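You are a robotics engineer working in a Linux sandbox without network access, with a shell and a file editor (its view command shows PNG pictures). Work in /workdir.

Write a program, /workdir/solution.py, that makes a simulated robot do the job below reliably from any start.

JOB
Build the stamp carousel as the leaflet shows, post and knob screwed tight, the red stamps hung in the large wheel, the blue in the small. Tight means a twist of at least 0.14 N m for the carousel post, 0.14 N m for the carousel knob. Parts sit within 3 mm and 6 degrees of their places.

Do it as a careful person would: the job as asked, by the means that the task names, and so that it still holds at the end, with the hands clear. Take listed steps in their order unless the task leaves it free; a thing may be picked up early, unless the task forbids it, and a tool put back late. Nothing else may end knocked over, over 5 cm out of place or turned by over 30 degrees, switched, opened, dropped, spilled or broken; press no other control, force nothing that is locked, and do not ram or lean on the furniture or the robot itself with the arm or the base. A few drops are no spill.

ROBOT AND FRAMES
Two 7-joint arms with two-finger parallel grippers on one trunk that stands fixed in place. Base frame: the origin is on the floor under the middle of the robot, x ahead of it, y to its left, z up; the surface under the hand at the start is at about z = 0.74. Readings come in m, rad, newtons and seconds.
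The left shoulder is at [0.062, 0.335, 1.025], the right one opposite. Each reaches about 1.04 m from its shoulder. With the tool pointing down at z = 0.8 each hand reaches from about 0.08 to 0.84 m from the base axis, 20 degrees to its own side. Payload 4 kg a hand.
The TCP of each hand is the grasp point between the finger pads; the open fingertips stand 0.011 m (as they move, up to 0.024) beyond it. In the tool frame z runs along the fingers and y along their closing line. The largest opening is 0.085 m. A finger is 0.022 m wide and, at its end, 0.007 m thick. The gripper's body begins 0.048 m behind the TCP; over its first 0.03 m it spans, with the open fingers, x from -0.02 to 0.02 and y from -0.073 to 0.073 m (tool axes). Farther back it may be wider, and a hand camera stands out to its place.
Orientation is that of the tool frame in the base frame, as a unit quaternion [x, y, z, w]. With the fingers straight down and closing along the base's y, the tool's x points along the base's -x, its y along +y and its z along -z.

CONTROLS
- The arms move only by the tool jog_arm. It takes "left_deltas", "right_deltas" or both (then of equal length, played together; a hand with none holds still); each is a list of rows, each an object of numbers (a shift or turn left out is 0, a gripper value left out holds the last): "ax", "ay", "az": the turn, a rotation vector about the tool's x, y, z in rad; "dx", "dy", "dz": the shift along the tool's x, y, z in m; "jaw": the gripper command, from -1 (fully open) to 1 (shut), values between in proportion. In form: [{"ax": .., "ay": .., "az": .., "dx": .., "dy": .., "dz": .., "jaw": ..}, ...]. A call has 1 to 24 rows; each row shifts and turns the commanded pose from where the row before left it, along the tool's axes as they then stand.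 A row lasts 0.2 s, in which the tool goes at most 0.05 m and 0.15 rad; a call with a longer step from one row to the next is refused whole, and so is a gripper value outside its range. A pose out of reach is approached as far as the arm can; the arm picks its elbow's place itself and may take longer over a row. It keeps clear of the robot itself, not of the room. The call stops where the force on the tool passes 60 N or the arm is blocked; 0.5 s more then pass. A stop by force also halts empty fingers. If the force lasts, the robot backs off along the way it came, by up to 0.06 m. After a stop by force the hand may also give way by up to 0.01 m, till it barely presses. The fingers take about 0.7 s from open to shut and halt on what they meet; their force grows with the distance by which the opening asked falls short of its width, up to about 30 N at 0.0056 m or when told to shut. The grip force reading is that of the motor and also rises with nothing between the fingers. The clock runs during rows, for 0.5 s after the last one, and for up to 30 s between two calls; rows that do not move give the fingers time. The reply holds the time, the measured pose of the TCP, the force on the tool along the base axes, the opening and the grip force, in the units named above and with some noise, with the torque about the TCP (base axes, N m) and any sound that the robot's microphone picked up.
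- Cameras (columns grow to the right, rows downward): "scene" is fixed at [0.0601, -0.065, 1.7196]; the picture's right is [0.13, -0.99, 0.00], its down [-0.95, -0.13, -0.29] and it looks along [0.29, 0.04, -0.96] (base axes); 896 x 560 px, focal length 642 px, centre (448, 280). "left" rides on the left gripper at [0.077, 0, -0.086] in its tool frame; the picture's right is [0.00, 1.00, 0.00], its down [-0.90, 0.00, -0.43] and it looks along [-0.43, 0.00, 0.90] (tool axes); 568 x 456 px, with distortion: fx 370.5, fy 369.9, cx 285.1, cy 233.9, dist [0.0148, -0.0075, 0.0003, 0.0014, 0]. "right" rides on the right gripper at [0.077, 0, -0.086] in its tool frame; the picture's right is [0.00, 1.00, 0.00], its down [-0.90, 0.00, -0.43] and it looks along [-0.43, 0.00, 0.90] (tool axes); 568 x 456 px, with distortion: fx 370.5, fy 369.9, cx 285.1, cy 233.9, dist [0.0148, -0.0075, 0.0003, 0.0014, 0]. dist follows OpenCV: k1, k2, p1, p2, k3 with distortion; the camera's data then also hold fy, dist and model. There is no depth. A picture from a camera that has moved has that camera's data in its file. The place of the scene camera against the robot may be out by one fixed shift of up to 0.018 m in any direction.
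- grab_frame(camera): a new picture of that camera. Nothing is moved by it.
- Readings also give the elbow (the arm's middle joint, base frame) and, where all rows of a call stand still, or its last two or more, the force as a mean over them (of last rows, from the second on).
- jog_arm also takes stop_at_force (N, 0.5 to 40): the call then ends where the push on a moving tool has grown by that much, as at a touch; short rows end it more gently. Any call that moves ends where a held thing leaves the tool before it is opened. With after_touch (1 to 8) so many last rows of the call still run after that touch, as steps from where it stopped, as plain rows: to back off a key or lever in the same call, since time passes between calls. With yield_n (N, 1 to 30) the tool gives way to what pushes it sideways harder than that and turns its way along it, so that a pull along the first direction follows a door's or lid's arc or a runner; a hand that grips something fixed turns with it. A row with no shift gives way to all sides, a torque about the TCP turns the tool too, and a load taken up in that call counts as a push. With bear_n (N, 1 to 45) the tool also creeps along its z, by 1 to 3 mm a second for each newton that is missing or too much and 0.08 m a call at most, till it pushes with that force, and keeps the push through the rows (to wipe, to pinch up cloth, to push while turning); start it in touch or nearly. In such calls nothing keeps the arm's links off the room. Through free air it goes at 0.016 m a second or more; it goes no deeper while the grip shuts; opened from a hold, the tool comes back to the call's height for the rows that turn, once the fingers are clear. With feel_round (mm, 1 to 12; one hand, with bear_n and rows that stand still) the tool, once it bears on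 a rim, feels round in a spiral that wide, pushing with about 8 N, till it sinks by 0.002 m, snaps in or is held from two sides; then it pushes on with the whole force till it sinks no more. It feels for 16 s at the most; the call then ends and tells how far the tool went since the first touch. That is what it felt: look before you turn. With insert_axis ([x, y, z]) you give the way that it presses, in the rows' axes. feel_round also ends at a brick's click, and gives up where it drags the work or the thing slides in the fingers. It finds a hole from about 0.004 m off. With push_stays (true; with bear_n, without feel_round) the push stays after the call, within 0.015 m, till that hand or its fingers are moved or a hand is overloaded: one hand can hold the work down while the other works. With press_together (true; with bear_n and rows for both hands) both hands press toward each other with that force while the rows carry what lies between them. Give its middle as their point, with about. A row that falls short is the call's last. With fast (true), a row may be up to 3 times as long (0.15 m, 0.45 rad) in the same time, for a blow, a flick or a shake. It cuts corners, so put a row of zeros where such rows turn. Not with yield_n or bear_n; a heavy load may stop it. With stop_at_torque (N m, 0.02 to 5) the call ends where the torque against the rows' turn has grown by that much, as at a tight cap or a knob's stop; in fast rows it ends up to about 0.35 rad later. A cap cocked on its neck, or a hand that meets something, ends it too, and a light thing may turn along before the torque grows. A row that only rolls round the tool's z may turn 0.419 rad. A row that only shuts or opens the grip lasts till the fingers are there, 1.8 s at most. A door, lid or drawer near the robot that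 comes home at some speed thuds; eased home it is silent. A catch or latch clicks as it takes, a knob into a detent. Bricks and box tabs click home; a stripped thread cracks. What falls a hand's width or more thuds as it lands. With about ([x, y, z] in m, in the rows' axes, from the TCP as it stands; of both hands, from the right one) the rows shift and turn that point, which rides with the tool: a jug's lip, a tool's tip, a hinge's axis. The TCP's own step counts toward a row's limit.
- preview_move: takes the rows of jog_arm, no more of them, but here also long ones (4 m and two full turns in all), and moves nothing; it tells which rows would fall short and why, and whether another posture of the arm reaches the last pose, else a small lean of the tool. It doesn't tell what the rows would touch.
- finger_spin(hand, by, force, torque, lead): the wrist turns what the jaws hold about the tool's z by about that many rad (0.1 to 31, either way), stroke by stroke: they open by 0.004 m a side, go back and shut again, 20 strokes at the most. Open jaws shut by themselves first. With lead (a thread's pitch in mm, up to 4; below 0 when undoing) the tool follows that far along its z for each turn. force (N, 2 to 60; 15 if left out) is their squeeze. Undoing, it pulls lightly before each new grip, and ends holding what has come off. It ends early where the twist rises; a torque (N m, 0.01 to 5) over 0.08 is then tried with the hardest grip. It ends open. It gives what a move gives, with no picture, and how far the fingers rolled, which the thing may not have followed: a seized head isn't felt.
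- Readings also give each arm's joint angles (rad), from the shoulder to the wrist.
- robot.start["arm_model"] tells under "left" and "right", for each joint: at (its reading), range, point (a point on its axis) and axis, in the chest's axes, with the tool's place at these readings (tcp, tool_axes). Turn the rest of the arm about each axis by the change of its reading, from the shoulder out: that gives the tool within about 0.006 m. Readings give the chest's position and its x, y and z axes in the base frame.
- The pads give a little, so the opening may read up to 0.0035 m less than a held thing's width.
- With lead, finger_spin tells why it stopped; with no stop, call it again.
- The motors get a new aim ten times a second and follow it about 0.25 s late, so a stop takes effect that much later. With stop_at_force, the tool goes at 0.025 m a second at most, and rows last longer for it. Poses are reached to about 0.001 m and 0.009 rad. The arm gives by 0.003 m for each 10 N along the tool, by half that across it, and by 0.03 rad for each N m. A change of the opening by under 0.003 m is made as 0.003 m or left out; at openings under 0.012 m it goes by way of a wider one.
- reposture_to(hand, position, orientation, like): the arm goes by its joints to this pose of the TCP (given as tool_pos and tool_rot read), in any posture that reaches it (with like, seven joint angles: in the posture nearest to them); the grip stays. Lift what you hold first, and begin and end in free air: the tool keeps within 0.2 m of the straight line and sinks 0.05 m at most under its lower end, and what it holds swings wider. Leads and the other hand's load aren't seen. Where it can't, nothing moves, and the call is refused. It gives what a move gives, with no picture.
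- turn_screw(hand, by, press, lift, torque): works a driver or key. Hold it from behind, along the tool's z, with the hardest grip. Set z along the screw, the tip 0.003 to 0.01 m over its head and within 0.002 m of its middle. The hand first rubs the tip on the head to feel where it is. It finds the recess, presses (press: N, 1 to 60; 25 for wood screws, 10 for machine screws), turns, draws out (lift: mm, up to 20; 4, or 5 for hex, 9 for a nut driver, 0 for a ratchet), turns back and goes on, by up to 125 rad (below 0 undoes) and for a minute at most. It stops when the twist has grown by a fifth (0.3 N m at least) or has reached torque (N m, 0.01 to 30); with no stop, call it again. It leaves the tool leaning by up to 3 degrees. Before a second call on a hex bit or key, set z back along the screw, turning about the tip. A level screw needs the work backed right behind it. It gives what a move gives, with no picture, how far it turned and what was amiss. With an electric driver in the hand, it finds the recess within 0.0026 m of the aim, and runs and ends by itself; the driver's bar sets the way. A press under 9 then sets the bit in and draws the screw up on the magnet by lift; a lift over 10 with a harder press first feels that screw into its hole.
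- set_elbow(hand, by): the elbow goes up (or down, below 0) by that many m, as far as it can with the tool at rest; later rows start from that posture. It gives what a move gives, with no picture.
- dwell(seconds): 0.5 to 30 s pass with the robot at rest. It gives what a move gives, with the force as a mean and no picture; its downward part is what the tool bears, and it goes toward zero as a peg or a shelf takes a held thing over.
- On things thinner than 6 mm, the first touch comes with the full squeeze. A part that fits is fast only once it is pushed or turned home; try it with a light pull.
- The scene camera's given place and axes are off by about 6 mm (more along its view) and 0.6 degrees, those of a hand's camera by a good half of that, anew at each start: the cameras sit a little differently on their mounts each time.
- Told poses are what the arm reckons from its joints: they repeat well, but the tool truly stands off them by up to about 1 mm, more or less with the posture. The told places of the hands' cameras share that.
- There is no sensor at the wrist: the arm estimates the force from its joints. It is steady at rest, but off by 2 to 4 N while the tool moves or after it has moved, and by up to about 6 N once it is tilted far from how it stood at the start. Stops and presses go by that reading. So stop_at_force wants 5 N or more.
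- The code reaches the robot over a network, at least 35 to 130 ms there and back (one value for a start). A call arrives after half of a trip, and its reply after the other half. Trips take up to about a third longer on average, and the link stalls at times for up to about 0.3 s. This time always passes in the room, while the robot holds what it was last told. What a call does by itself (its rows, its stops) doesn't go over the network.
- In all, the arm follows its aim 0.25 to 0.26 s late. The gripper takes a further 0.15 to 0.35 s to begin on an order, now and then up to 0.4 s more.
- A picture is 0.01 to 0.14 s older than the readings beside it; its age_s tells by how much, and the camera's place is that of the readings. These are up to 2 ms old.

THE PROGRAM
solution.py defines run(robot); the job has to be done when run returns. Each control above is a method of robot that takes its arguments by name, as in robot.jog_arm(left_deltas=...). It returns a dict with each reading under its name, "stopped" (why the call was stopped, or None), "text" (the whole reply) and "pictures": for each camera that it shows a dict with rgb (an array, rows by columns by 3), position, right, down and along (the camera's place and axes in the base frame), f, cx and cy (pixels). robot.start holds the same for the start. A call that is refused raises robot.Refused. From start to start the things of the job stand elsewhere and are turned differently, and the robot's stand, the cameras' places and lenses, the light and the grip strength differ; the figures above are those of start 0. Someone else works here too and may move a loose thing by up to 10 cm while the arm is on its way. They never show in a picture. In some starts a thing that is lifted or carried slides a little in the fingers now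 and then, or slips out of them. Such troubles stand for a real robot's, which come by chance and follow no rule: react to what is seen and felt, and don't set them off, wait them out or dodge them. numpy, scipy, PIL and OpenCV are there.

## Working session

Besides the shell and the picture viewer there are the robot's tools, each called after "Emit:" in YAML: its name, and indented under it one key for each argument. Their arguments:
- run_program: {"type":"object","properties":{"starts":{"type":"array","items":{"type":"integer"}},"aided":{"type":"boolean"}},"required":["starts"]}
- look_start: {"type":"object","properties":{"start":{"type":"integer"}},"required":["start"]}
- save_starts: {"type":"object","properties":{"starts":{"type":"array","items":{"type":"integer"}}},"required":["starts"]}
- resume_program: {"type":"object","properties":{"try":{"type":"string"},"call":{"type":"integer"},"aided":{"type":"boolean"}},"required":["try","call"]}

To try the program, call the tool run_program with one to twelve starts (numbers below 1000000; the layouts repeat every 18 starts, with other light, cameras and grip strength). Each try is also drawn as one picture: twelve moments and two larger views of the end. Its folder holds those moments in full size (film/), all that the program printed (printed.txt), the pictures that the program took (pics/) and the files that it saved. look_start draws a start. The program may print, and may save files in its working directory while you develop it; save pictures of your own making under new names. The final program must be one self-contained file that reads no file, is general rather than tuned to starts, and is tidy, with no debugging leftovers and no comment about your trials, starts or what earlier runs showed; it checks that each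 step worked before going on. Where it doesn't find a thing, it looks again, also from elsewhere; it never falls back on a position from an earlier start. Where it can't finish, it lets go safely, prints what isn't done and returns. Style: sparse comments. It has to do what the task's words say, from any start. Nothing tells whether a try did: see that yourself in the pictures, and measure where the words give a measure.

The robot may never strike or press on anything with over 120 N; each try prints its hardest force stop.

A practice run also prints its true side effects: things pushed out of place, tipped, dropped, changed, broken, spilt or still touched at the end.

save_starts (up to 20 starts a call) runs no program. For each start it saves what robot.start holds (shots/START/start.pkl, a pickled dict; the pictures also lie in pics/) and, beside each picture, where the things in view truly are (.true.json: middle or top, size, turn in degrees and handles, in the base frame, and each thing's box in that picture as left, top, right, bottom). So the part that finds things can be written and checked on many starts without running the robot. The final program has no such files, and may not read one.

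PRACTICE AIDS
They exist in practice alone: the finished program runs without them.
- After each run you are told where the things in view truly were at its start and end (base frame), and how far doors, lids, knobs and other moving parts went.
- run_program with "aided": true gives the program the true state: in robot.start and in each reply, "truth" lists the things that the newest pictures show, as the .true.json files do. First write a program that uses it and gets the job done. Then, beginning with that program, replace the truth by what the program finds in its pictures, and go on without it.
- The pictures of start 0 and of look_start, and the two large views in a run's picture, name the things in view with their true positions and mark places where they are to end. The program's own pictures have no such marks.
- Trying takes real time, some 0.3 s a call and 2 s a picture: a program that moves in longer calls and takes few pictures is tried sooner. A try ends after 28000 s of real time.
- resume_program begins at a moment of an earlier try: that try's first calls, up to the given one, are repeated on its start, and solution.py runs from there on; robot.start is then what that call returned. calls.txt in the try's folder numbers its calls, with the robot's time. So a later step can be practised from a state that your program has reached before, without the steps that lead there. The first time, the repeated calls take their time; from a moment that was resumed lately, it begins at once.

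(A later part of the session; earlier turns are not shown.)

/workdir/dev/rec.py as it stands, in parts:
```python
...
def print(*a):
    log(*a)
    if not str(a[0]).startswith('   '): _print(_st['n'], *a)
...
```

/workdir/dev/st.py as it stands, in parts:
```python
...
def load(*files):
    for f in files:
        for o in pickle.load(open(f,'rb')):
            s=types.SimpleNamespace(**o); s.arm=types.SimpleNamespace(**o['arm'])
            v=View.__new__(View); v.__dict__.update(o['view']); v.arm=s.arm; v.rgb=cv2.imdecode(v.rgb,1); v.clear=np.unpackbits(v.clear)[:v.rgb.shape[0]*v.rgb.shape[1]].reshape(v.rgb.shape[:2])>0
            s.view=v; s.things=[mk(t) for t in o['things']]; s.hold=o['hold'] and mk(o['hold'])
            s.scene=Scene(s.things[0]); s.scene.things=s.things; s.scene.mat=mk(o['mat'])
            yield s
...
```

```bash
cd /workdir && cat > dev/jt.py <<'EOF'
import pickle,sys,numpy as np
np.set_printoptions(precision=2,suppress=True,linewidth=200)
def recs(d):
    with open(d+'/rec.pkl','rb') as f:
        while True:
            try: yield pickle.load(f)
            except Exception: return
d,s,a,b=sys.argv[1],sys.argv[2],int(sys.argv[3]),int(sys.argv[4])
last=None
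for i,(n,k,r) in enumerate(recs(d)):
    if i==0: print(r['arm_model'][s]['range'] if 'arm_model' in r else r.keys())
    if a<=i<=b and s+'_joint angles' in r:
        j=np.array(r[s+'_joint angles'])
        if last is None or abs(j-last).max()>0.03: print(i,n,j,np.array(r[s+'_tool_pos']),np.array(r[s+'_elbow']))
        last=j
EOF
python dev/jt.py runs/032_start171 left 0 620
```

```text
[[-3.05433, 3.05433], [-2.19911, 2.19911], [-3.05433, 3.05433], [0.03491, 2.53073], [-3.05433, 3.05433], [-2.04204, 2.04204], [-3.05433, 3.05433]]
0 start [-0.06  0.48 -0.56  1.46  0.26  1.27  2.62] [0.51 0.19 1.  ] [0.25 0.35 1.4 ]
2 jog_arm [ 0.31  0.32 -0.59  1.36  0.18  1.52  1.96] [0.38 0.05 1.1 ] [0.19 0.3  1.43]
5 jog_arm [-0.04  0.17 -0.29  1.63  0.05  1.34  1.5 ] [0.42 0.26 1.06] [0.13 0.34 1.44]
8 jog_arm [ 0.14  0.02 -0.51  1.8   0.01  1.33  1.89] [0.3  0.15 1.06] [0.06 0.34 1.45]
11 jog_arm [ 0.23  0.51 -0.49  1.21  0.23  1.49  2.05] [0.49 0.09 1.06] [0.26 0.29 1.39]
14 jog_arm [ 0.39  0.64 -0.48  1.35  0.3   1.23  1.85] [0.47 0.01 0.95] [0.29 0.24 1.36]
17 jog_arm [ 0.65  0.56 -0.01  1.28  0.    1.3   0.08] [0.47 0.01 0.99] [0.24 0.2  1.38]
20 jog_arm [ 0.91  0.59  0.44  1.34 -0.25  1.26 -1.72] [0.47 0.01 0.97] [0.21 0.15 1.37]
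22 jog_arm [-0.64  0.13 -0.17  1.61  0.02  1.4   1.71] [0.38 0.5  1.08] [0.1  0.37 1.44]
43 jog_arm [-0.34  0.31 -0.36  2.14  0.16  0.72  1.86] [0.38 0.34 0.88] [0.18 0.38 1.43]
46 jog_arm [-0.54  0.28 -0.34  2.19  0.14  0.7   2.1 ] [0.36 0.41 0.88] [0.15 0.39 1.43]
49 jog_arm [-0.35  0.43 -0.33  1.94  0.19  0.8   1.9 ] [0.45 0.37 0.88] [0.22 0.39 1.41]
52 jog_arm [-0.28  0.73  0.35  1.66 -0.54  1.47 -0.24] [0.41 0.39 0.88] [0.33 0.41 1.34]
53 jog_arm [-0.46  0.77  0.38  1.9  -0.83  1.33 -0.24] [0.4  0.39 0.84] [0.32 0.46 1.33]
55 jog_arm [-0.47  0.94  0.35  1.9  -0.92  1.22 -0.11] [0.4  0.39 0.77] [0.36 0.49 1.27]
59 jog_arm [-0.46  0.87  0.36  1.91 -0.88  1.26 -0.16] [0.4  0.39 0.8 ] [0.35 0.48 1.29]
62 jog_arm [ 1.63  0.97  1.11  2.24 -0.05  0.52 -1.71] [0.38 0.26 0.84] [ 0.05 -0.02  1.26]
64 jog_arm [ 1.67  1.01  1.13  2.22 -0.05  0.55 -1.73] [0.38 0.25 0.85] [ 0.04 -0.03  1.25]
65 jog_arm [ 1.63  1.07  1.06  2.22 -0.09  0.49 -1.75] [0.38 0.25 0.82] [ 0.05 -0.04  1.22]
68 jog_arm [ 1.68  0.99  1.15  2.22 -0.04  0.57 -1.72] [0.38 0.25 0.86] [ 0.03 -0.02  1.25]
71 jog_arm [ 0.81  0.83  0.7   1.32  2.38 -1.22 -1.34] [0.56 0.02 0.88] [0.28 0.11 1.31]
72 jog_arm [ 0.78  1.06  0.62  0.74  2.61 -1.46 -0.84] [ 0.61 -0.05  0.88] [0.32 0.07 1.23]
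75 jog_arm [ 0.71  1.01  0.63  0.85  2.61 -1.4  -0.7 ] [0.63 0.02 0.88] [0.34 0.1  1.25]
78 jog_arm [ 0.71  1.14  0.63  0.53  2.57 -1.56 -0.87] [ 0.64 -0.04  0.88] [0.35 0.08 1.2 ]
81 jog_arm [ 1.29  1.35  1.61  1.4   1.74 -1.25 -3.04] [ 0.62 -0.03  0.84] [ 0.19 -0.06  1.11]
83 jog_arm [ 1.29  1.45  1.54  1.43  1.64 -1.16 -3.02] [ 0.62 -0.03  0.77] [ 0.19 -0.07  1.07]
87 jog_arm [ 1.29  1.41  1.58  1.42  1.69 -1.2  -3.04] [ 0.62 -0.03  0.8 ] [ 0.18 -0.07  1.08]
90 jog_arm [ 1.55  1.16  1.45  1.22  2.08 -1.57 -1.13] [ 0.39 -0.15  0.89] [ 0.08 -0.06  1.19]
91 jog_arm [ 1.65  1.25  1.39  1.34  2.04 -1.4  -0.9 ] [ 0.37 -0.16  0.81] [ 0.04 -0.07  1.15]
93 jog_arm [ 1.65  1.28  1.37  1.35  2.01 -1.36 -0.89] [ 0.37 -0.16  0.79] [ 0.04 -0.08  1.14]
96 jog_arm [ 1.65  1.22  1.4   1.32  2.07 -1.41 -0.91] [ 0.37 -0.16  0.83] [ 0.04 -0.07  1.16]
98 jog_arm [ 0.62  0.47  1.68  1.64  2.67 -1.56 -0.82] [0.38 0.5  1.08] [0.23 0.23 1.4 ]
199 jog_arm [ 1.31  0.94  1.37  1.44  2.23 -1.49 -0.9 ] [0.47 0.01 0.93] [0.16 0.   1.27]
202 jog_arm [ 0.93  0.96  1.28  1.73  2.16 -1.24 -0.44] [0.52 0.22 0.84] [0.28 0.06 1.26]
204 jog_arm [ 0.9   1.06  1.19  1.78  2.05 -1.14 -0.38] [0.52 0.22 0.78] [0.3  0.05 1.23]
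208 jog_arm [ 0.92  1.01  1.24  1.76  2.1  -1.19 -0.41] [0.52 0.22 0.81] [0.29 0.05 1.24]
211 jog_arm [ 1.31  0.95  1.37  1.45  2.22 -1.48 -1.  ] [0.47 0.01 0.92] [ 0.16 -0.    1.27]
213 jog_arm [ 1.31  0.97  1.36  1.47  2.2  -1.45 -0.99] [0.47 0.01 0.91] [ 0.16 -0.    1.26]
214 jog_arm [ 1.31  1.    1.35  1.5   2.17 -1.42 -0.96] [0.47 0.01 0.89] [ 0.16 -0.01  1.25]
218 jog_arm [ 1.31  0.97  1.36  1.47  2.2  -1.45 -0.98] [0.47 0.01 0.91] [ 0.16 -0.01  1.26]
221 jog_arm [ 0.9   0.56  1.38  2.42  2.32 -0.79  0.05] [0.31 0.35 0.84] [0.21 0.16 1.38]
223 jog_arm [ 0.78  0.63  1.23  2.46  2.13 -0.72  0.2 ] [0.31 0.35 0.81] [0.25 0.16 1.36]
227 jog_arm [ 0.89  0.57  1.37  2.42  2.3  -0.78  0.06] [0.32 0.35 0.84] [0.21 0.16 1.38]
230 jog_arm [ 1.21  0.97  1.44  1.7   2.17 -1.38 -1.12] [0.48 0.13 0.89] [0.2  0.01 1.26]
231 jog_arm [ 1.23  0.98  1.42  1.69  2.16 -1.38 -1.15] [0.48 0.11 0.88] [0.19 0.   1.25]
233 jog_arm [ 1.27  1.    1.41  1.62  2.15 -1.4  -1.25] [0.48 0.07 0.88] [ 0.18 -0.01  1.25]
236 jog_arm [ 1.28  0.96  1.44  1.6   2.19 -1.45 -1.27] [0.47 0.07 0.91] [ 0.17 -0.    1.26]
239 jog_arm [ 1.1   0.82  1.46  2.17  2.19 -1.1  -0.69] [0.39 0.27 0.85] [0.21 0.06 1.31]
241 jog_arm [ 1.05  0.87  1.38  2.2   2.09 -1.05 -0.63] [0.39 0.27 0.82] [0.23 0.05 1.29]
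245 jog_arm [ 1.1   0.83  1.46  2.17  2.18 -1.1  -0.69] [0.39 0.27 0.85] [0.21 0.06 1.3 ]
248 jog_arm [ 1.51  1.1   1.66  1.86  2.06 -1.52 -2.24] [0.39 0.06 0.88] [ 0.1  -0.05  1.21]
250 jog_arm [ 1.45  1.12  1.62  1.73  2.03 -1.54 -2.32] [0.42 0.04 0.88] [ 0.12 -0.05  1.2 ]
253 jog_arm [ 1.45  1.08  1.65  1.69  2.07 -1.58 -2.34] [0.42 0.04 0.91] [ 0.12 -0.04  1.22]
256 jog_arm [ 1.36  0.98  1.7   2.29  2.11 -1.28 -1.74] [0.34 0.22 0.85] [ 0.14 -0.01  1.25]
258 jog_arm [ 1.33  1.02  1.61  2.32  2.01 -1.23 -1.69] [0.34 0.22 0.82] [ 0.16 -0.02  1.24]
262 jog_arm [ 1.37  0.98  1.7   2.29  2.11 -1.28 -1.74] [0.34 0.22 0.85] [ 0.14 -0.01  1.26]
268 jog_arm [ 1.54  1.37  1.88  1.62  1.8  -1.86 -3.06] [ 0.39 -0.04  0.88] [ 0.09 -0.08  1.1 ]
270 jog_arm [ 1.46  1.31  1.8   1.58  1.84 -1.79 -3.01] [ 0.42 -0.02  0.88] [ 0.12 -0.07  1.13]
273 jog_arm [ 1.45  1.28  1.84  1.54  1.87 -1.83 -3.03] [ 0.42 -0.02  0.91] [ 0.12 -0.07  1.14]
275 jog_arm [ 1.4   1.17  2.01  1.35  1.91 -2.05 -3.06] [ 0.42 -0.02  1.01] [ 0.14 -0.05  1.18]
309 jog_arm [ 0.6   0.3   1.44  1.64  2.84 -1.47 -1.03] [0.38 0.5  1.08] [0.17 0.27 1.43]
477 jog_arm [ 1.62  0.94  1.3   1.76  2.17 -1.24 -1.09] [ 0.35 -0.03  0.85] [ 0.05 -0.02  1.27]
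479 jog_arm [ 1.59  0.99  1.25  1.79  2.12 -1.19 -1.06] [ 0.35 -0.03  0.82] [ 0.06 -0.02  1.25]
483 jog_arm [ 1.61  0.94  1.29  1.76  2.18 -1.23 -1.09] [ 0.35 -0.03  0.85] [ 0.06 -0.01  1.27]
486 jog_arm [ 1.35  0.78  1.49  1.79  2.34 -1.36 -1.14] [0.43 0.13 0.94] [0.14 0.04 1.32]
487 jog_arm [ 1.27  0.83  1.47  1.5   2.33 -1.54 -1.38] [0.47 0.09 0.98] [0.16 0.03 1.31]
489 jog_arm [ 1.29  0.86  1.45  1.42  2.3  -1.58 -1.47] [0.47 0.05 0.98] [0.16 0.02 1.3 ]
492 jog_arm [ 1.28  0.82  1.46  1.36  2.33 -1.63 -1.5 ] [0.47 0.05 1.01] [0.16 0.03 1.31]
495 jog_arm [ 1.65  0.83  1.07  1.72  2.33 -1.11 -1.87] [ 0.31 -0.07  0.85] [0.05 0.02 1.3 ]
497 jog_arm [ 1.62  0.87  1.03  1.75  2.28 -1.05 -1.84] [ 0.31 -0.07  0.82] [0.05 0.   1.29]
501 jog_arm [ 1.64  0.83  1.07  1.72  2.33 -1.1  -1.87] [ 0.31 -0.07  0.85] [0.05 0.02 1.3 ]
504 jog_arm [ 1.55  0.7   1.11  1.57  2.5  -1.28 -1.75] [ 0.36 -0.05  0.94] [0.08 0.05 1.34]
507 jog_arm [ 1.59  0.45  0.84  1.57  2.79 -1.28 -0.79] [ 0.29 -0.06  1.  ] [0.06 0.14 1.4 ]
510 jog_arm [ 1.42  0.39  0.86  1.65  2.82 -1.25 -0.58] [0.35 0.02 1.  ] [0.09 0.17 1.41]
513 jog_arm [ 1.37  0.67  0.78  1.2   2.68 -1.45 -0.73] [ 0.36 -0.12  1.  ] [0.12 0.07 1.35]
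516 jog_arm [ 1.42  0.73  0.81  1.69  2.52 -0.99 -0.91] [ 0.35 -0.05  0.85] [0.11 0.05 1.33]
518 jog_arm [ 1.4   0.78  0.77  1.72  2.48 -0.93 -0.87] [ 0.35 -0.05  0.82] [0.12 0.04 1.32]
522 jog_arm [ 1.42  0.73  0.81  1.69  2.52 -0.99 -0.91] [ 0.35 -0.05  0.85] [0.11 0.05 1.33]
525 jog_arm [ 0.95  0.99  0.78  0.76  2.51 -1.57 -0.9 ] [ 0.55 -0.09  0.94] [0.27 0.05 1.25]
526 jog_arm [ 0.94  0.8   0.84  1.04  2.57 -1.51 -0.67] [0.55 0.01 0.98] [0.25 0.09 1.31]
528 jog_arm [ 1.03  0.73  0.86  1.2   2.6  -1.44 -0.68] [0.51 0.01 0.98] [0.21 0.09 1.34]
529 jog_arm [ 1.04  0.74  0.85  1.23  2.6  -1.41 -0.67] [0.51 0.01 0.97] [0.21 0.09 1.33]
531 jog_arm [ 1.02  0.71  0.87  1.13  2.62 -1.51 -0.7 ] [0.51 0.01 1.01] [0.21 0.1  1.34]
534 jog_arm [ 1.27  0.57  0.95  2.12  2.48 -0.79 -0.95] [0.35 0.13 0.84] [0.14 0.11 1.38]
536 jog_arm [ 1.17  0.67  0.81  2.16  2.31 -0.65 -0.82] [0.35 0.13 0.79] [0.17 0.09 1.35]
540 jog_arm [ 1.23  0.61  0.89  2.14  2.41 -0.73 -0.9 ] [0.35 0.13 0.82] [0.15 0.1  1.37]
543 jog_arm [ 1.18  0.6   1.3   1.48  2.57 -1.5  -1.81] [0.47 0.14 1.03] [0.16 0.11 1.37]
544 jog_arm [ 1.24  0.74  1.23  1.22  2.45 -1.62 -2.08] [0.47 0.01 1.03] [0.16 0.06 1.33]
546 jog_arm [ 1.25  0.75  1.23  1.26  2.44 -1.58 -2.06] [0.47 0.01 1.02] [0.16 0.06 1.33]
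554 finger_spin [ 1.18  0.68  1.    1.27  2.58 -1.48 -1.21] [0.47 0.01 1.01] [0.17 0.09 1.35]
555 jog_arm [ 1.26  1.19  1.99  1.3   1.86 -2.05 -3.06] [0.47 0.01 1.01] [ 0.19 -0.04  1.18]
556 finger_spin [ 1.27  0.78  1.29  1.3   2.39 -1.57 -1.06] [0.47 0.01 1.01] [0.16 0.05 1.32]
557 jog_arm [ 1.26  1.2   2.    1.3   1.86 -2.05 -3.06] [0.47 0.01 1.01] [ 0.19 -0.04  1.17]
558 finger_spin [ 1.27  0.79  1.29  1.29  2.39 -1.57 -1.06] [0.47 0.01 1.01] [0.16 0.04 1.32]
559 jog_arm [ 1.26  1.19  2.    1.3   1.86 -2.05 -3.06] [0.47 0.01 1.01] [ 0.19 -0.04  1.18]
560 finger_spin [ 1.27  0.78  1.28  1.29  2.4  -1.57 -1.07] [0.47 0.01 1.01] [0.16 0.05 1.32]
561 jog_arm [ 1.26  1.2   2.    1.3   1.86 -2.05 -3.06] [0.47 0.01 1.01] [ 0.19 -0.04  1.17]
562 finger_spin [ 1.27  0.79  1.3   1.3   2.39 -1.57 -1.06] [0.47 0.01 1.01] [0.16 0.04 1.32]
563 jog_arm [ 1.26  1.2   1.99  1.3   1.86 -2.05 -3.06] [0.47 0.01 1.  ] [ 0.2  -0.04  1.17]
564 finger_spin [ 1.27  0.78  1.28  1.29  2.4  -1.57 -1.07] [0.47 0.01 1.  ] [0.16 0.05 1.32]
565 jog_arm [ 1.26  1.2   1.99  1.3   1.86 -2.05 -3.06] [0.47 0.01 1.  ] [ 0.19 -0.04  1.17]
566 finger_spin [ 1.27  0.78  1.28  1.3   2.4  -1.56 -1.08] [0.47 0.01 1.  ] [0.16 0.05 1.32]
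567 jog_arm [ 1.26  1.2   2.    1.31  1.85 -2.05 -3.06] [0.47 0.01 1.  ] [ 0.19 -0.04  1.17]
568 finger_spin [ 1.27  0.79  1.29  1.3   2.39 -1.56 -1.06] [0.47 0.01 1.  ] [0.16 0.04 1.32]
569 jog_arm [ 1.26  1.2   1.99  1.3   1.86 -2.05 -3.06] [0.47 0.01 1.  ] [ 0.19 -0.04  1.17]
570 finger_spin [ 1.26  0.78  1.27  1.29  2.4  -1.57 -1.07] [0.47 0.01 1.  ] [0.16 0.05 1.32]
571 jog_arm [ 1.26  1.2   1.99  1.3   1.85 -2.05 -3.06] [0.47 0.01 1.  ] [ 0.2  -0.04  1.17]
572 finger_spin [ 1.27  0.78  1.27  1.3   2.4  -1.56 -1.07] [0.47 0.01 1.  ] [0.16 0.05 1.32]
573 jog_arm [ 1.26  1.2   1.99  1.3   1.85 -2.05 -3.06] [0.47 0.01 1.  ] [ 0.2  -0.04  1.17]
574 finger_spin [ 1.27  0.79  1.29  1.3   2.39 -1.57 -1.06] [0.47 0.01 1.  ] [0.16 0.04 1.32]
575 jog_arm [ 1.26  1.19  1.98  1.3   1.87 -2.04 -3.06] [0.47 0.01 1.  ] [ 0.19 -0.04  1.18]
576 finger_spin [ 1.26  0.78  1.27  1.3   2.4  -1.56 -1.07] [0.47 0.01 1.  ] [0.16 0.05 1.32]
577 jog_arm [ 1.26  1.2   2.    1.31  1.85 -2.05 -3.06] [0.47 0.01 1.  ] [ 0.19 -0.04  1.17]
578 finger_spin [ 1.26  0.78  1.27  1.3   2.4  -1.56 -1.07] [0.47 0.01 1.  ] [0.16 0.05 1.32]
579 jog_arm [ 1.26  1.21  2.    1.31  1.85 -2.05 -3.06] [0.47 0.01 1.  ] [ 0.19 -0.04  1.17]
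580 finger_spin [ 1.27  0.79  1.28  1.31  2.4  -1.55 -1.07] [0.47 0.01 1.  ] [0.16 0.04 1.32]
581 jog_arm [ 1.26  1.2   1.99  1.3   1.85 -2.05 -3.06] [0.47 0.01 1.  ] [ 0.2  -0.04  1.17]
582 finger_spin [ 1.27  0.79  1.29  1.3   2.39 -1.56 -1.06] [0.47 0.01 1.  ] [0.16 0.04 1.32]
583 jog_arm [ 1.26  1.2   1.99  1.31  1.85 -2.05 -3.06] [0.47 0.01 1.  ] [ 0.2  -0.04  1.17]
584 finger_spin [ 1.27  0.78  1.28  1.31  2.4  -1.55 -1.07] [0.47 0.01 1.  ] [0.16 0.05 1.32]
585 jog_arm [ 1.26  1.2   1.99  1.31  1.85 -2.04 -3.06] [0.47 0.01 1.  ] [ 0.19 -0.04  1.17]
586 finger_spin [ 1.26  0.79  1.27  1.3   2.4  -1.56 -1.07] [0.47 0.01 1.  ] [0.16 0.04 1.32]
587 jog_arm [ 1.26  1.21  2.    1.31  1.85 -2.05 -3.06] [0.47 0.01 1.  ] [ 0.19 -0.04  1.17]
588 finger_spin [ 1.27  1.17  1.94  1.31  1.89 -2.   -2.75] [0.47 0.01 1.  ] [ 0.19 -0.04  1.18]
589 jog_arm [ 1.26  1.21  2.    1.31  1.85 -2.05 -3.06] [0.47 0.01 1.  ] [ 0.2  -0.04  1.17]
590 finger_spin [ 1.27  1.19  1.97  1.31  1.87 -2.03 -2.94] [0.47 0.01 1.  ] [ 0.19 -0.04  1.18]
592 jog_arm [ 1.28  1.02  1.81  1.21  2.04 -1.95 -3.03] [0.47 0.01 1.04] [ 0.18 -0.01  1.24]
595 jog_arm [ 1.22  0.71  1.18  1.19  2.49 -1.63 -0.58] [0.47 0.01 1.04] [0.17 0.07 1.34]
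598 jog_arm [ 1.28  0.9   1.58  1.19  2.2  -1.81 -2.4 ] [0.47 0.01 1.04] [0.17 0.02 1.28]
601 jog_arm [ 0.6   0.32  1.48  1.64  2.82 -1.48 -1.  ] [0.38 0.5  1.08] [0.18 0.26 1.42]
```

```bash
cd /workdir && cat > dev/flips.py <<'EOF'
import pickle,glob,sys,os,numpy as np
from scipy.spatial.transform import Rotation
np.set_printoptions(precision=2,suppress=True,linewidth=200)
def recs(d):
    with open(d+'/rec.pkl','rb') as f:
        while True:
            try: yield pickle.load(f)
            except Exception: return
wrap=lambda a:(a+np.pi)%(2*np.pi)-np.pi
for d in sorted(sum((glob.glob('runs/'+a+'_*') for a in sys.argv[1:]),[])):
    if not os.path.exists(d+'/rec.pkl'): continue
    out={'left':[],'right':[]}
    for i,(n,k,r) in enumerate(recs(d)):
        if i==0: st=r
        for s,sg in (('left',1),('right',-1)):
            if s+'_joint angles' in r:
                j=r[s+'_joint angles'];p=np.array(r[s+'_tool_pos']);R=Rotation.from_quat(r[s+'_tool_rot']).as_matrix()
                sh=np.add(st['chest position'],st['arm_model'][s]['point'][1]);w=p-0.31*R[:,2]-sh
                b=np.arctan2(w[1],w[0]);y=np.arctan2(R[1,1],R[0,1])-np.pi/2
                out[s].append([i,j[5],abs(wrap(y-b-sg*(np.pi-j[6]))),abs(wrap(y-b-sg*(np.pi-j[6]-j[4]))),j[4]])
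    t=d[5:]
    for s in out:
        a=np.array(out[s]); t+=' | %s min j6 %.2f old %.2f new %.2f max|j5| %.2f flipped %d'%(s[0],a[:,1].min(),a[:,2].max(),a[:,3].max(),abs(a[:,4]).max(),(a[:,1]<0).sum())
    print(t,flush=True)
EOF
timeout 550 python dev/flips.py 026 027 028 029 031 032; grep -l 'short .* \[ *0.38 *-\?0.5  *1.08' runs/0{2,3}*/log.txt
```

```text
026_start119 | l min j6 1.40 old 0.03 new 0.01 max|j5| 0.04 flipped 0 | r min j6 1.42 old 0.23 new 0.10 max|j5| 0.33 flipped 0
027_start119 | l min j6 1.40 old 0.03 new 0.01 max|j5| 0.04 flipped 0 | r min j6 1.35 old 0.27 new 0.11 max|j5| 0.38 flipped 0
028_start113 | l min j6 0.45 old 0.78 new 0.44 max|j5| 0.80 flipped 0 | r min j6 0.37 old 1.92 new 0.36 max|j5| 2.14 flipped 0
028_start115 | l min j6 0.42 old 0.40 new 0.21 max|j5| 0.58 flipped 0 | r min j6 0.71 old 0.60 new 0.35 max|j5| 0.79 flipped 0
028_start116 | l min j6 0.50 old 0.46 new 0.32 max|j5| 0.63 flipped 0 | r min j6 0.42 old 0.68 new 0.17 max|j5| 0.61 flipped 0
028_start123 | l min j6 0.44 old 0.43 new 0.10 max|j5| 0.53 flipped 0 | r min j6 0.44 old 0.93 new 0.15 max|j5| 0.80 flipped 0
028_start124 | l min j6 0.41 old 0.47 new 0.29 max|j5| 0.56 flipped 0 | r min j6 0.50 old 0.61 new 0.52 max|j5| 0.92 flipped 0
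028_start125 | l min j6 0.56 old 0.36 new 0.51 max|j5| 0.63 flipped 0 | r min j6 0.68 old 0.64 new 0.47 max|j5| 0.88 flipped 0
028_start126 | l min j6 0.37 old 0.30 new 0.24 max|j5| 0.41 flipped 0 | r min j6 0.40 old 0.61 new 0.34 max|j5| 0.83 flipped 0
028_start127 | l min j6 0.38 old 1.01 new 0.55 max|j5| 1.45 flipped 0 | r min j6 0.64 old 1.12 new 0.69 max|j5| 1.10 flipped 0
028_start128 | l min j6 0.45 old 0.41 new 0.35 max|j5| 0.57 flipped 0 | r min j6 0.52 old 0.54 new 0.28 max|j5| 0.78 flipped 0
028_start129 | l min j6 0.51 old 0.88 new 0.26 max|j5| 1.00 flipped 0 | r min j6 0.41 old 0.44 new 0.42 max|j5| 0.81 flipped 0
028_start130 | l min j6 0.40 old 0.46 new 0.15 max|j5| 0.50 flipped 0 | r min j6 0.35 old 0.53 new 0.38 max|j5| 0.76 flipped 0
028_start213 | l min j6 0.45 old 0.70 new 0.13 max|j5| 0.74 flipped 0 | r min j6 0.44 old 0.67 new 0.12 max|j5| 0.64 flipped 0
029_start127 | l min j6 -0.05 old 1.18 new 0.58 max|j5| 1.55 flipped 3 | r min j6 0.54 old 0.65 new 0.69 max|j5| 0.94 flipped 0
029_start131 | l min j6 0.41 old 0.67 new 0.28 max|j5| 0.77 flipped 0 | r min j6 0.38 old 1.91 new 0.55 max|j5| 2.12 flipped 0
029_start132 | l min j6 0.37 old 0.61 new 0.41 max|j5| 0.90 flipped 0 | r min j6 0.56 old 0.37 new 0.23 max|j5| 0.50 flipped 0
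029_start133 | l min j6 0.43 old 0.50 new 0.20 max|j5| 0.56 flipped 0 | r min j6 0.74 old 0.74 new 0.45 max|j5| 1.00 flipped 0
029_start134 | l min j6 0.52 old 0.54 new 0.22 max|j5| 0.65 flipped 0 | r min j6 0.42 old 0.51 new 0.13 max|j5| 0.63 flipped 0
029_start135 | l min j6 0.33 old 1.06 new 0.44 max|j5| 0.85 flipped 0 | r min j6 0.57 old 0.41 new 0.35 max|j5| 0.53 flipped 0
029_start136 | l min j6 0.30 old 0.42 new 0.30 max|j5| 0.60 flipped 0 | r min j6 0.51 old 0.39 new 0.26 max|j5| 0.61 flipped 0
029_start137 | l min j6 0.43 old 0.36 new 0.16 max|j5| 0.47 flipped 0 | r min j6 0.48 old 0.70 new 0.35 max|j5| 0.90 flipped 0
029_start138 | l min j6 0.47 old 0.37 new 0.20 max|j5| 0.45 flipped 0 | r min j6 0.33 old 0.68 new 0.32 max|j5| 0.87 flipped 0
029_start139 | l min j6 0.51 old 0.37 new 0.27 max|j5| 0.48 flipped 0 | r min j6 0.33 old 0.50 new 0.41 max|j5| 0.75 flipped 0
029_start140 | l min j6 0.48 old 0.39 new 0.44 max|j5| 0.65 flipped 0 | r min j6 0.74 old 0.72 new 0.45 max|j5| 0.95 flipped 0
029_start141 | l min j6 0.43 old 0.43 new 0.22 max|j5| 0.52 flipped 0 | r min j6 0.43 old 0.47 new 0.30 max|j5| 0.50 flipped 0
031_start142 | l min j6 0.42 old 0.40 new 0.19 max|j5| 0.54 flipped 0 | r min j6 0.49 old 0.62 new 0.49 max|j5| 0.92 flipped 0
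031_start143 | l min j6 0.55 old 0.38 new 0.53 max|j5| 0.65 flipped 0 | r min j6 0.69 old 0.58 new 0.36 max|j5| 0.76 flipped 0
031_start144 | l min j6 0.36 old 0.28 new 0.21 max|j5| 0.38 flipped 0 | r min j6 0.43 old 0.61 new 0.33 max|j5| 0.78 flipped 0
031_start145 | l min j6 -0.05 old 1.14 new 0.60 max|j5| 1.50 flipped 3 | r min j6 0.55 old 0.53 new 0.22 max|j5| 0.65 flipped 0
031_start146 | l min j6 0.45 old 0.44 new 0.38 max|j5| 0.62 flipped 0 | r min j6 0.52 old 0.44 new 0.20 max|j5| 0.52 flipped 0
031_start147 | l min j6 0.52 old 0.56 new 0.45 max|j5| 0.66 flipped 0 | r min j6 0.41 old 0.33 new 0.31 max|j5| 0.59 flipped 0
031_start148 | l min j6 0.29 old 0.82 new 0.27 max|j5| 0.81 flipped 0 | r min j6 0.35 old 0.59 new 0.35 max|j5| 0.73 flipped 0
031_start149 | l min j6 0.41 old 0.78 new 0.14 max|j5| 0.76 flipped 0 | r min j6 0.37 old 1.91 new 0.55 max|j5| 2.12 flipped 0
031_start150 | l min j6 0.38 old 0.43 new 0.28 max|j5| 0.63 flipped 0 | r min j6 0.57 old 0.58 new 0.43 max|j5| 0.86 flipped 0
031_start151 | l min j6 0.42 old 0.49 new 0.39 max|j5| 0.60 flipped 0 | r min j6 0.77 old 0.72 new 0.43 max|j5| 0.97 flipped 0
031_start152 | l min j6 0.52 old 0.53 new 0.22 max|j5| 0.63 flipped 0 | r min j6 0.44 old 0.72 new 0.26 max|j5| 0.84 flipped 0
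031_start153 | l min j6 0.33 old 0.77 new 0.34 max|j5| 0.89 flipped 0 | r min j6 0.58 old 0.48 new 0.52 max|j5| 0.72 flipped 0
032_start154 | l min j6 0.30 old 0.58 new 0.31 max|j5| 0.66 flipped 0 | r min j6 0.50 old 0.36 new 0.23 max|j5| 0.55 flipped 0
032_start155 | l min j6 0.43 old 0.45 new 0.21 max|j5| 0.57 flipped 0 | r min j6 0.49 old 0.62 new 0.28 max|j5| 0.77 flipped 0
032_start157 | l min j6 0.52 old 0.32 new 0.23 max|j5| 0.44 flipped 0 | r min j6 0.33 old 0.57 new 0.38 max|j5| 0.70 flipped 0
032_start159 | l min j6 0.44 old 0.45 new 0.10 max|j5| 0.55 flipped 0 | r min j6 0.44 old 0.46 new 0.12 max|j5| 0.52 flipped 0
032_start160 | l min j6 0.43 old 0.56 new 0.36 max|j5| 0.69 flipped 0 | r min j6 0.51 old 0.65 new 0.53 max|j5| 0.94 flipped 0
032_start161 | l min j6 0.63 old 0.56 new 0.58 max|j5| 1.07 flipped 0 | r min j6 0.34 old 0.62 new 0.50 max|j5| 0.81 flipped 0
032_start162 | l min j6 0.38 old 0.33 new 0.23 max|j5| 0.39 flipped 0 | r min j6 0.42 old 0.61 new 0.29 max|j5| 0.72 flipped 0
032_start164 | l min j6 0.45 old 0.42 new 0.36 max|j5| 0.60 flipped 0 | r min j6 0.52 old 0.40 new 0.39 max|j5| 0.53 flipped 0
032_start165 | l min j6 0.55 old 0.66 new 0.51 max|j5| 0.77 flipped 0 | r min j6 0.42 old 0.37 new 0.35 max|j5| 0.65 flipped 0
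032_start167 | l min j6 0.42 old 0.41 new 0.17 max|j5| 0.55 flipped 0 | r min j6 0.38 old 1.91 new 0.56 max|j5| 2.11 flipped 0
032_start168 | l min j6 0.38 old 0.61 new 0.39 max|j5| 0.92 flipped 0 | r min j6 0.77 old 0.79 new 0.66 max|j5| 1.18 flipped 0
032_start171 | l min j6 -2.06 old 2.97 new 0.66 max|j5| 2.84 flipped 310 | r min j6 0.31 old 0.86 new 0.22 max|j5| 0.84 flipped 0
runs/020_start102/log.txt
runs/020_start112/log.txt
runs/020_start113/log.txt
runs/020_start115/log.txt
runs/020_start116/log.txt
runs/020_start117/log.txt
runs/020_start118/log.txt
runs/020_start119/log.txt
runs/020_start120/log.txt
runs/020_start121/log.txt
runs/020_start122/log.txt
runs/028_start126/log.txt
runs/028_start127/log.txt
runs/028_start128/log.txt
runs/028_start129/log.txt
runs/028_start130/log.txt
runs/028_start213/log.txt
runs/029_start131/log.txt
runs/029_start132/log.txt
runs/029_start133/log.txt
runs/029_start135/log.txt
runs/029_start136/log.txt
runs/029_start137/log.txt
runs/029_start138/log.txt
runs/029_start139/log.txt
runs/029_start140/log.txt
runs/031_start142/log.txt
runs/031_start143/log.txt
runs/031_start144/log.txt
runs/031_start145/log.txt
runs/031_start147/log.txt
runs/031_start149/log.txt
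runs/031_start150/log.txt
runs/031_start151/log.txt
runs/031_start152/log.txt
runs/031_start153/log.txt
runs/032_start154/log.txt
runs/032_start157/log.txt
runs/032_start160/log.txt
runs/032_start161/log.txt
runs/032_start165/log.txt
runs/032_start168/log.txt
runs/032_start171/log.txt
```

```bash
cd /workdir && grep 'short .* \[ *0.38 *-\?0.5  *1.08' runs/0{28,29,31,32}*/log.txt | cut -c1-170 | grep -v start171 | head -70
```

```text
runs/028_start126/log.txt: 257  395       short left [0.38 0.5  1.08 1.9  0.  ] [-0.3 -0.5  2.1] [0.1, -2.7, 0.4] 
runs/028_start126/log.txt: 418  764       short right [ 0.38 -0.5   1.08 -1.9   0.  ] [-2.   0.6 -1.4] [0.5, 0.6, 1.1] 
runs/028_start127/log.txt:  89  203       short right [ 0.38 -0.5   1.08 -1.9   0.  ] [-1.9 -0.5 -2.1] [0.0, -1.9, 0.7] 
runs/028_start127/log.txt: 182  461       short left [0.38 0.5  1.08 1.9  0.  ] [-0.6  0.9 -1.7] [1.2, -0.6, 1.0] 
runs/028_start127/log.txt: 306  784       short right [ 0.38 -0.5   1.08 -1.9   0.  ] [-0.2 -1.7 -1.1] [1.6, -2.1, 1.0] 
runs/028_start127/log.txt: 325  822       short left [0.38 0.5  1.08 1.9  0.  ] [-0.8 -0.2  2. ] [1.1, -1.1, -1.3] 
runs/028_start127/log.txt: 333  868       short right [ 0.38 -0.5   1.08 -1.9   0.  ] [-1.9  1.2  0.5] [-1.0, -1.5, 0.1] 
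runs/028_start128/log.txt: 138  221       short left [0.38 0.5  1.08 1.9  0.  ] [-2.2 -0.4  0.7] [-0.2, -0.9, 0.5] 
runs/028_start128/log.txt: 191  298       short right [ 0.38 -0.5   1.08 -1.9   0.  ] [ 1.3 -1.2 -2.2] [-0.3, 2.5, -1.7] 
runs/028_start129/log.txt: 192  295       short left [0.38 0.5  1.08 1.9  0.  ] [-2.3 -1.1  0.1] [0.1, -1.5, 2.4] 
runs/028_start129/log.txt: 333  636       short right [ 0.38 -0.5   1.08 -1.9   0.  ] [-1.5 -1.4  0. ] [0.8, 1.8, -1.9] 
runs/028_start130/log.txt: 408  754       short left [0.38 0.5  1.08 1.9  0.  ] [-2.3 -0.7  1.2] [0.2, 1.1, 0.0] 
runs/028_start213/log.txt:  82  128       short right [ 0.38 -0.5   1.08 -1.9   0.  ] [-1.1 -0.2 -1.9] [-1.2, 2.6, -1.0] 
runs/028_start213/log.txt: 377  704       short right [ 0.38 -0.5   1.08 -1.9   0.  ] [ 1.1 -0.5 -1.9] [0.5, 1.4, -1.6] 
runs/029_start131/log.txt: 230  373       short left [0.38 0.5  1.08 1.9  0.  ] [ 1.1  1.8 -0.5] [0.8, -0.3, 0.3] 
runs/029_start132/log.txt: 293  605       short left [0.38 0.5  1.08 1.9  0.  ] [-2.  -0.8 -0.3] [-1.5, -1.3, 1.2] 
runs/029_start133/log.txt: 446  986       short left [0.38 0.5  1.08 1.9  0.  ] [-1.2 -1.6 -1.5] [0.0, 0.7, 0.6] 
runs/029_start135/log.txt:  69  107       short right [ 0.38 -0.5   1.08 -1.9   0.  ] [-1.6 -0.3 -1.5] [-0.4, -0.3, 0.2] 
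runs/029_start135/log.txt: 422  752       short right [ 0.38 -0.5   1.08 -1.9   0.  ] [-1.8 -1.  -0.3] [0.2, 0.2, 0.1] 
runs/029_start136/log.txt: 229  341       short right [ 0.38 -0.5   1.08 -1.9   0.  ] [-1.7  0.5  1.6] [-0.8, 0.9, -0.7] 
runs/029_start136/log.txt: 314  608       short left [0.38 0.5  1.08 1.9  0.  ] [-2.8  0.5 -1.3] [-1.1, -0.6, -0.2] 
runs/029_start137/log.txt:  61   93       short right [ 0.38 -0.5   1.08 -1.9   0.  ] [-0.7 -1.  -1.7] [0.4, -0.1, 0.0] 
runs/029_start138/log.txt: 418  730       short right [ 0.38 -0.5   1.08 -1.9   0.  ] [-1.8 -1.2 -1. ] [3.4, 0.0, -1.1] 
runs/029_start139/log.txt: 115  180       short right [ 0.38 -0.5   1.08 -1.9   0.  ] [ 0.5 -0.7 -2. ] [0.3, -0.5, -1.2] 
runs/029_start139/log.txt: 424  777       short right [ 0.38 -0.5   1.08 -1.9   0.  ] [-2.7  0.6 -1. ] [-0.3, 0.6, -1.4] 
runs/029_start140/log.txt: 317  602       short left [0.38 0.5  1.08 1.9  0.  ] [-0.6  0.4 -2.6] [0.4, -0.5, -1.9] 
runs/029_start140/log.txt: 472 1019       short right [ 0.38 -0.5   1.08 -1.9   0.  ] [ 1.9 -0.4 -1. ] [0.5, 0.8, 2.7] 
runs/031_start142/log.txt: 333  614       short right [ 0.38 -0.5   1.08 -1.9   0.  ] [ 1.2 -0.9 -2. ] [-0.4, 0.4, -0.7] 
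runs/031_start143/log.txt: 231  354       short left [0.38 0.5  1.08 1.9  0.  ] [-2.6  1.   0.4] [-0.3, -1.9, 0.1] 
runs/031_start143/log.txt: 447  973       short left [0.38 0.5  1.08 1.9  0.  ] [ 1.3  1.6 -0.2] [-0.1, -2.0, -0.3] 
runs/031_start144/log.txt: 167  255       short right [ 0.38 -0.5   1.08 -1.9   0.  ] [-3.1  0.1 -1.6] [1.4, 1.6, -0.5] 
runs/031_start145/log.txt:  70  107       short left [0.38 0.5  1.08 1.9  0.  ] [ 2.8 -0.8  1.1] [-0.8, -0.5, -0.2] 
runs/031_start145/log.txt: 172  284       short left [0.38 0.5  1.08 1.9  0.  ] [-0.2  0.6  2.1] [-2.3, 1.7, -1.1] 
runs/031_start147/log.txt: 194  319       short left [0.38 0.5  1.08 1.9  0.  ] [ 0.2 -1.3  1.9] [2.3, -0.5, 1.1] 
runs/031_start149/log.txt:  53   86       short right [ 0.38 -0.5   1.08 -1.9   0.  ] [-2.7 -0.3 -1.1] [0.6, 0.8, 0.7] 
runs/031_start149/log.txt:  81  154       short left [0.38 0.5  1.08 1.9  0.  ] [ 1.6  0.8 -0.9] [-0.6, 0.3, 1.0] 
runs/031_start149/log.txt: 142  262       short right [ 0.38 -0.5   1.08 -1.9   0.  ] [-1.3 -0.8 -1.9] [0.6, 0.0, -0.4] 
runs/031_start149/log.txt: 380  754       short right [ 0.38 -0.5   1.08 -1.9   0.  ] [ 1.2 -2.3 -0.6] [-0.2, 2.3, -0.2] 
runs/031_start150/log.txt: 353  644       short left [0.38 0.5  1.08 1.9  0.  ] [ 2.8 -0.4 -1.1] [0.3, -1.9, 0.5] 
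runs/031_start151/log.txt: 315  609       short left [0.38 0.5  1.08 1.9  0.  ] [-2.4 -1.   0.8] [-0.6, 0.8, 0.4] 
runs/031_start152/log.txt: 213  319       short left [0.38 0.5  1.08 1.9  0.  ] [ 0.1  2.3 -1.4] [-1.9, -1.1, 0.7] 
runs/031_start153/log.txt: 242  383       short left [0.38 0.5  1.08 1.9  0.  ] [ 2.3 -0.4  0.2] [3.4, -1.3, 0.3] 
runs/031_start153/log.txt: 414  772       short right [ 0.38 -0.5   1.08 -1.9   0.  ] [-3.3 -0.4 -1. ] [1.0, 1.0, -1.1] 
runs/031_start153/log.txt: 509 1104       short left [0.38 0.5  1.08 1.9  0.  ] [1.8 0.5 0.9] [2.7, -0.5, 0.2] 
runs/032_start154/log.txt: 177  282       short left [0.38 0.5  1.08 1.9  0.  ] [-2.3  0.1 -1.2] [0.9, -1.0, -0.4] 
runs/032_start157/log.txt: 463 1041       short left [0.38 0.5  1.08 1.9  0.  ] [-2.8 -0.9  0.2] [-1.3, -0.2, -0.4] 
runs/032_start160/log.txt: 451 1006       short left [0.38 0.5  1.08 1.9  0.  ] [2.2 1.2 0.1] [1.6, -0.9, 0.3] 
runs/032_start161/log.txt: 376  692       short left [0.38 0.5  1.08 1.9  0.  ] [-0.9  0.4 -2. ] [0.9, -1.0, 0.6] 
runs/032_start165/log.txt: 337  633       short right [ 0.38 -0.5   1.08 -1.9   0.  ] [ 2.8 -0.5  1. ] [1.2, 0.0, 0.2] 
runs/032_start168/log.txt: 438  999       short right [ 0.38 -0.5   1.08 -1.9   0.  ] [-2.  -0.6 -1.1] [-1.2, 0.6, 1.4] 
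runs/032_start168/log.txt: 449 1028       short right [ 0.38 -0.5   1.08 -1.9   0.  ] [ 1.4 -0.5  1.8] [-1.2, -0.2, -1.1] 
```

```bash
cd /workdir && cat src/4_scene.py
```

```text
# ---------------------------------------------------------------- the scene

AROUND = [0.005 * heading(a) for a in circle(5)]


@functools.lru_cache
def hand_points(opening):
    """The gripper, camera and wrist as points in the tool frame."""
    body = MM * np.array([(-28, 28, -70, 70, -100, -70), (-60, -30, -22, 22, -122, -76), (58, 102, -19, 19, -118, -76),
                          (30, 80, -50, 50, -166, -136)])
    grids = [itertools.product(*(np.linspace(a, b, int(abs(b - a) / step) + 2) for a, b in box.reshape(3, 2)))
             for boxes, step in ((finger_boxes(opening), 0.007), (body, 0.012)) for box in boxes]
    wrist = [arc(42 if z > -240 else 58, z, circle(24))[:, :3] for z in range(-370, -90, 12)]
    return np.vstack([list(itertools.chain(*grids))] + wrist)


class Scene:
    def __init__(self, base):
        self.base, self.mat = base, Thing('mat', base.o + MAT_FROM_BASE)
        self.things, self.leaflet, self.lost_at = [base], None, None

    def loose(self, *kinds):
        return [t for t in self.things if t.loose and t.kind in (kinds or PARTS)]

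    def missing(self, kind):
        return PARTS[kind] - sum(t.kind == kind for t in self.things)

    @property
    def complete(self):
        return not any(map(self.missing, PARTS))

    def forget(self, thing):
        self.things.remove(thing)
        self.lost_at = thing.mark

    def without(self, *things):
        return [t for t in self.things if t not in things]

    def inset(self, points):
        """How far inside the mat's edge the points are."""
        return (MAT_HALF - abs((points - self.mat.o) @ self.mat.R)[..., :2]).min(-1)

    def floor(self, points):
        return self.mat.o[2] - MAT_THICKNESS * (self.inset(points) < 0)

    def leaflet_gap(self, points):
        if self.leaflet is None:
            return np.ones(np.shape(points)[:-1])
        local = (points - self.leaflet[0]) @ self.leaflet[1]
        return np.max([local[..., 2] * np.sin(LEAFLET_LEAN) - local[..., 0] * np.cos(LEAFLET_LEAN) - 0.002,
                       abs(local[..., 1]) - LEAFLET_WIDTH / 2 - 0.03, local[..., 2] - LEAFLET_TOP], 0)

    def gap(self, points, cylinders):
        """The least distance from the points to any thing, up to 3 cm."""
        origins, axes, sizes = cylinders
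        middle = origins + axes * sizes[:, 1:].mean(1, keepdims=True)
        reach = np.hypot(sizes[:, 0], sizes[:, 2] - sizes[:, 1])
        near = np.maximum(points.min(0) - middle, middle - points.max(0)).max(1) < reach + 0.03
        offset = points[:, None] - origins[near]
        height, (radius, bottom, top) = (offset * axes[near]).sum(2), sizes[near].T
        radial = np.sqrt(np.maximum((offset * offset).sum(2) - height ** 2, 0)) - radius
        distance = np.hypot(np.maximum(radial, 0), np.maximum(np.maximum(bottom - height, height - top), 0))
        return min(distance.min(initial=0.03), self.leaflet_gap(points).min())

    def gaps(self, poses, opening, hold=None, ignore=(), height=-0.002):
        """The clearance of a hand and what it holds, pose by pose; none if they are not that high over the floor."""
        shape, cylinders = hand_points(round(opening, 3)), solids(self.without(*ignore))
        shape = shape if hold is None else np.vstack([shape, hold.points])
        for pose in poses:
            points = shape @ frame(pose).T + pose[:3]
            yield self.gap(points, cylinders) if (points[:, 2] - self.floor(points)).min() > height else 0.0

    def off_floor(self, pose):
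        """The pose, raised as far as the fingertips need to stay off the floor."""
        tips = pose[:3] + TIP * frame(pose)[:, 2]
        return raised(pose, max(0.0, self.floor(tips) + 0.0012 + 0.011 * abs(np.sin(pose[4])) - tips[2]))

    def find_leaflet(self, views):
        """Its lower edge is the straight line behind the mat where the wood ends."""
        cell, table = 0.002, self.mat.o[2] - MAT_THICKNESS
        corner = self.mat.o[:2] + [MAT_HALF[0] + 0.008, -0.45]
        plans = [view.plan('mat', table, corner, (0.16, 0.9), cell) for view in views]
        edge = sum(seen * np.tanh(np.gradient(cv2.GaussianBlur(flat, None, 1), axis=0) / 0.05) for flat, seen in plans)
        edge = (edge / (sum(seen for _, seen in plans) + 0.5)).astype(np.float32)
        lines = []
        for slope in np.arange(-0.3, 0.3, 0.005):
            shear = np.array([[1, 0, 0], [slope, 1, -slope * edge.shape[1] / 2]])
            line = cv2.warpAffine(edge, shear, edge.shape[::-1], flags=cv2.INTER_LINEAR | cv2.WARP_INVERSE_MAP)
            line = cv2.blur(line, (int(LEAFLET_WIDTH / cell), 1), borderType=cv2.BORDER_CONSTANT)
            i, j = np.unravel_index(line.argmax(), line.shape)
            lines.append((line[i, j], i + slope * (j - edge.shape[1] / 2), j, slope))
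        score, i, j, slope = max(lines)
        if score > 0.2:
            self.leaflet = np.r_[corner + cell * np.array([i, j]), table], spin(-np.arctan(slope))

    def guesses(self, kind, view, spot, tilts):
        """The resting poses that would show the part at this spot of the view."""
        for tilt, ground in itertools.product(tilts, self.mat.o[2] - np.array([0, MAT_THICKNESS])):
            yaws = circle(8) / WHEELS[kind][2] if kind in WHEELS else circle(16 if 0 < tilt < 180 else 1)
            for yaw, rest in itertools.product(yaws, (0, PEG_HEIGHT) if kind == 'washer' else (0,)):
                thing = Thing(kind, np.zeros(3), spin(yaw) @ turn([0, np.radians(tilt), 0]))
                z = ground + rest - thing.bottom + thing.mark[2]
                thing.o = view.C + (spot - view.C) * (z - view.C[2]) / (spot[2] - view.C[2]) - thing.mark
                floors = self.floor(np.array([thing.o, thing.mark]))
                if abs(floors - ground).min() < MM or abs(self.inset(thing.o)) < 0.006:
                    yield thing

    def identify(self, kind, view, spot, views):
        """The best pose for a part seen at this spot, upright or else tipped."""
        others, views = self.without(), [view] + nearest_views([v for v in views if v is not view], spot, 4)

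        def best(guesses, count, freedom):
            ranked = sorted((t for t in guesses if not self.overlaps(t, others)),
                            key=lambda t: -support(match(t, views[:3], others, 3)))
            return [fit(t, views, others, freedom, (5, 3, 1.5)) for t in ranked[:count]]
        fits = best(self.guesses(kind, view, spot, [0]), 2, standing(kind))
        if max((t.support for t in fits), default=0) < 0.6:
            tipped = best(self.guesses(kind, view, spot, LYING.get(kind, [0])), 6, TIPPED)
            fits += [t for t in tipped if t.tilt > 0.04
                     and self.floor(t.points).min() - 0.004 < t.bottom < self.floor(t.points).max() + 0.011]
        return max(fits, key=lambda t: t.support - 0.08 * (t.tilt > 0.01), default=None)

    def overlaps(self, thing, others):
        size, others = CYLINDERS[thing.kind][0, 0], [t for t in others if t.kind not in ('peg', 'cup')]
        core = thing.at(np.linspace(0, CYLINDERS[thing.kind].max(0)[2], 10)[1:-1, None])
        return (any(np.linalg.norm(t.mark - thing.mark) < 0.7 * (size + CYLINDERS[t.kind][0, 0]) for t in others)
                or self.gap(core, solids([t for t in others if t.kind != 'base'])) == 0)

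    def detect(self, views, least=0.45):
        """Looks for the parts that are not accounted for."""
        for kind in filter(self.missing, PARTS):
            spots = sorted(((*spot, view) for view in views for spot in round_spots(view, kind, self.mat.o[2])),
                           key=lambda s: -s[0])
            found, tried = [], []
            for _, spot, view in spots:
                known = solids([t for t in self.things + found
                                if t.kind == kind or not (kind in VIVID or t.kind == 'peg')])
                behind = spot + (spot - view.C) * (spot[2] - TABLE) / (view.C[2] - spot[2])
                if (self.inset(spot) < -0.25 or self.leaflet_gap(spot) < 0 or any(apart(spot, s) < 0.004 for s in tried)
                        or hidden(behind[None], view.C, *known, MM).any()):
                    continue
                tried.append(spot)
                thing = self.identify(kind, view, spot, views)
                log('   try', kind, round(_, 2), spot, thing and (thing.o, round(np.degrees(thing.tilt)), round(float(thing.support), 2), round(float(thing.shown), 1))) #DEV
                if (thing and thing.support > least and self.leaflet_gap(thing.mark) > 0.002
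                        and not self.overlaps(thing, self.things)):
                    rivals = [t for t in found if self.overlaps(thing, [t])]
                    found = [t for t in found if t not in rivals] + [max(rivals + [thing], key=lambda t: t.support)]
                if len(tried) - len(found) > 6 or sum(t.support > 0.6 for t in found) >= self.missing(kind):
                    break
            self.things += sorted(found, key=lambda t: -t.support)[:self.missing(kind)]

    def refresh(self, views):
        """Follows loose parts that have shifted and forgets those that are gone; tells whether all are still there."""
        count = len(self.things)
        for thing in self.loose():
            near, others = nearest_views(views, thing.mark, 3), self.without(thing)
            matches = match(thing, near, others, 2.5)
            if sum(m.shown for m in matches) > 0.7 and support(matches) < 0.4:
                seen = refit(thing, near, others, AROUND)
                log('   refresh', thing.kind, thing.o, (seen.o - thing.o) * 1000, round(support(matches), 2), round(seen.support, 2), round(seen.shown, 2)) #DEV
                if seen.support > 0.55:
                    thing.o, thing.R = seen.o, seen.R
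                elif seen.support < 0.33:
                    self.forget(thing)
        return len(self.things) == count
```

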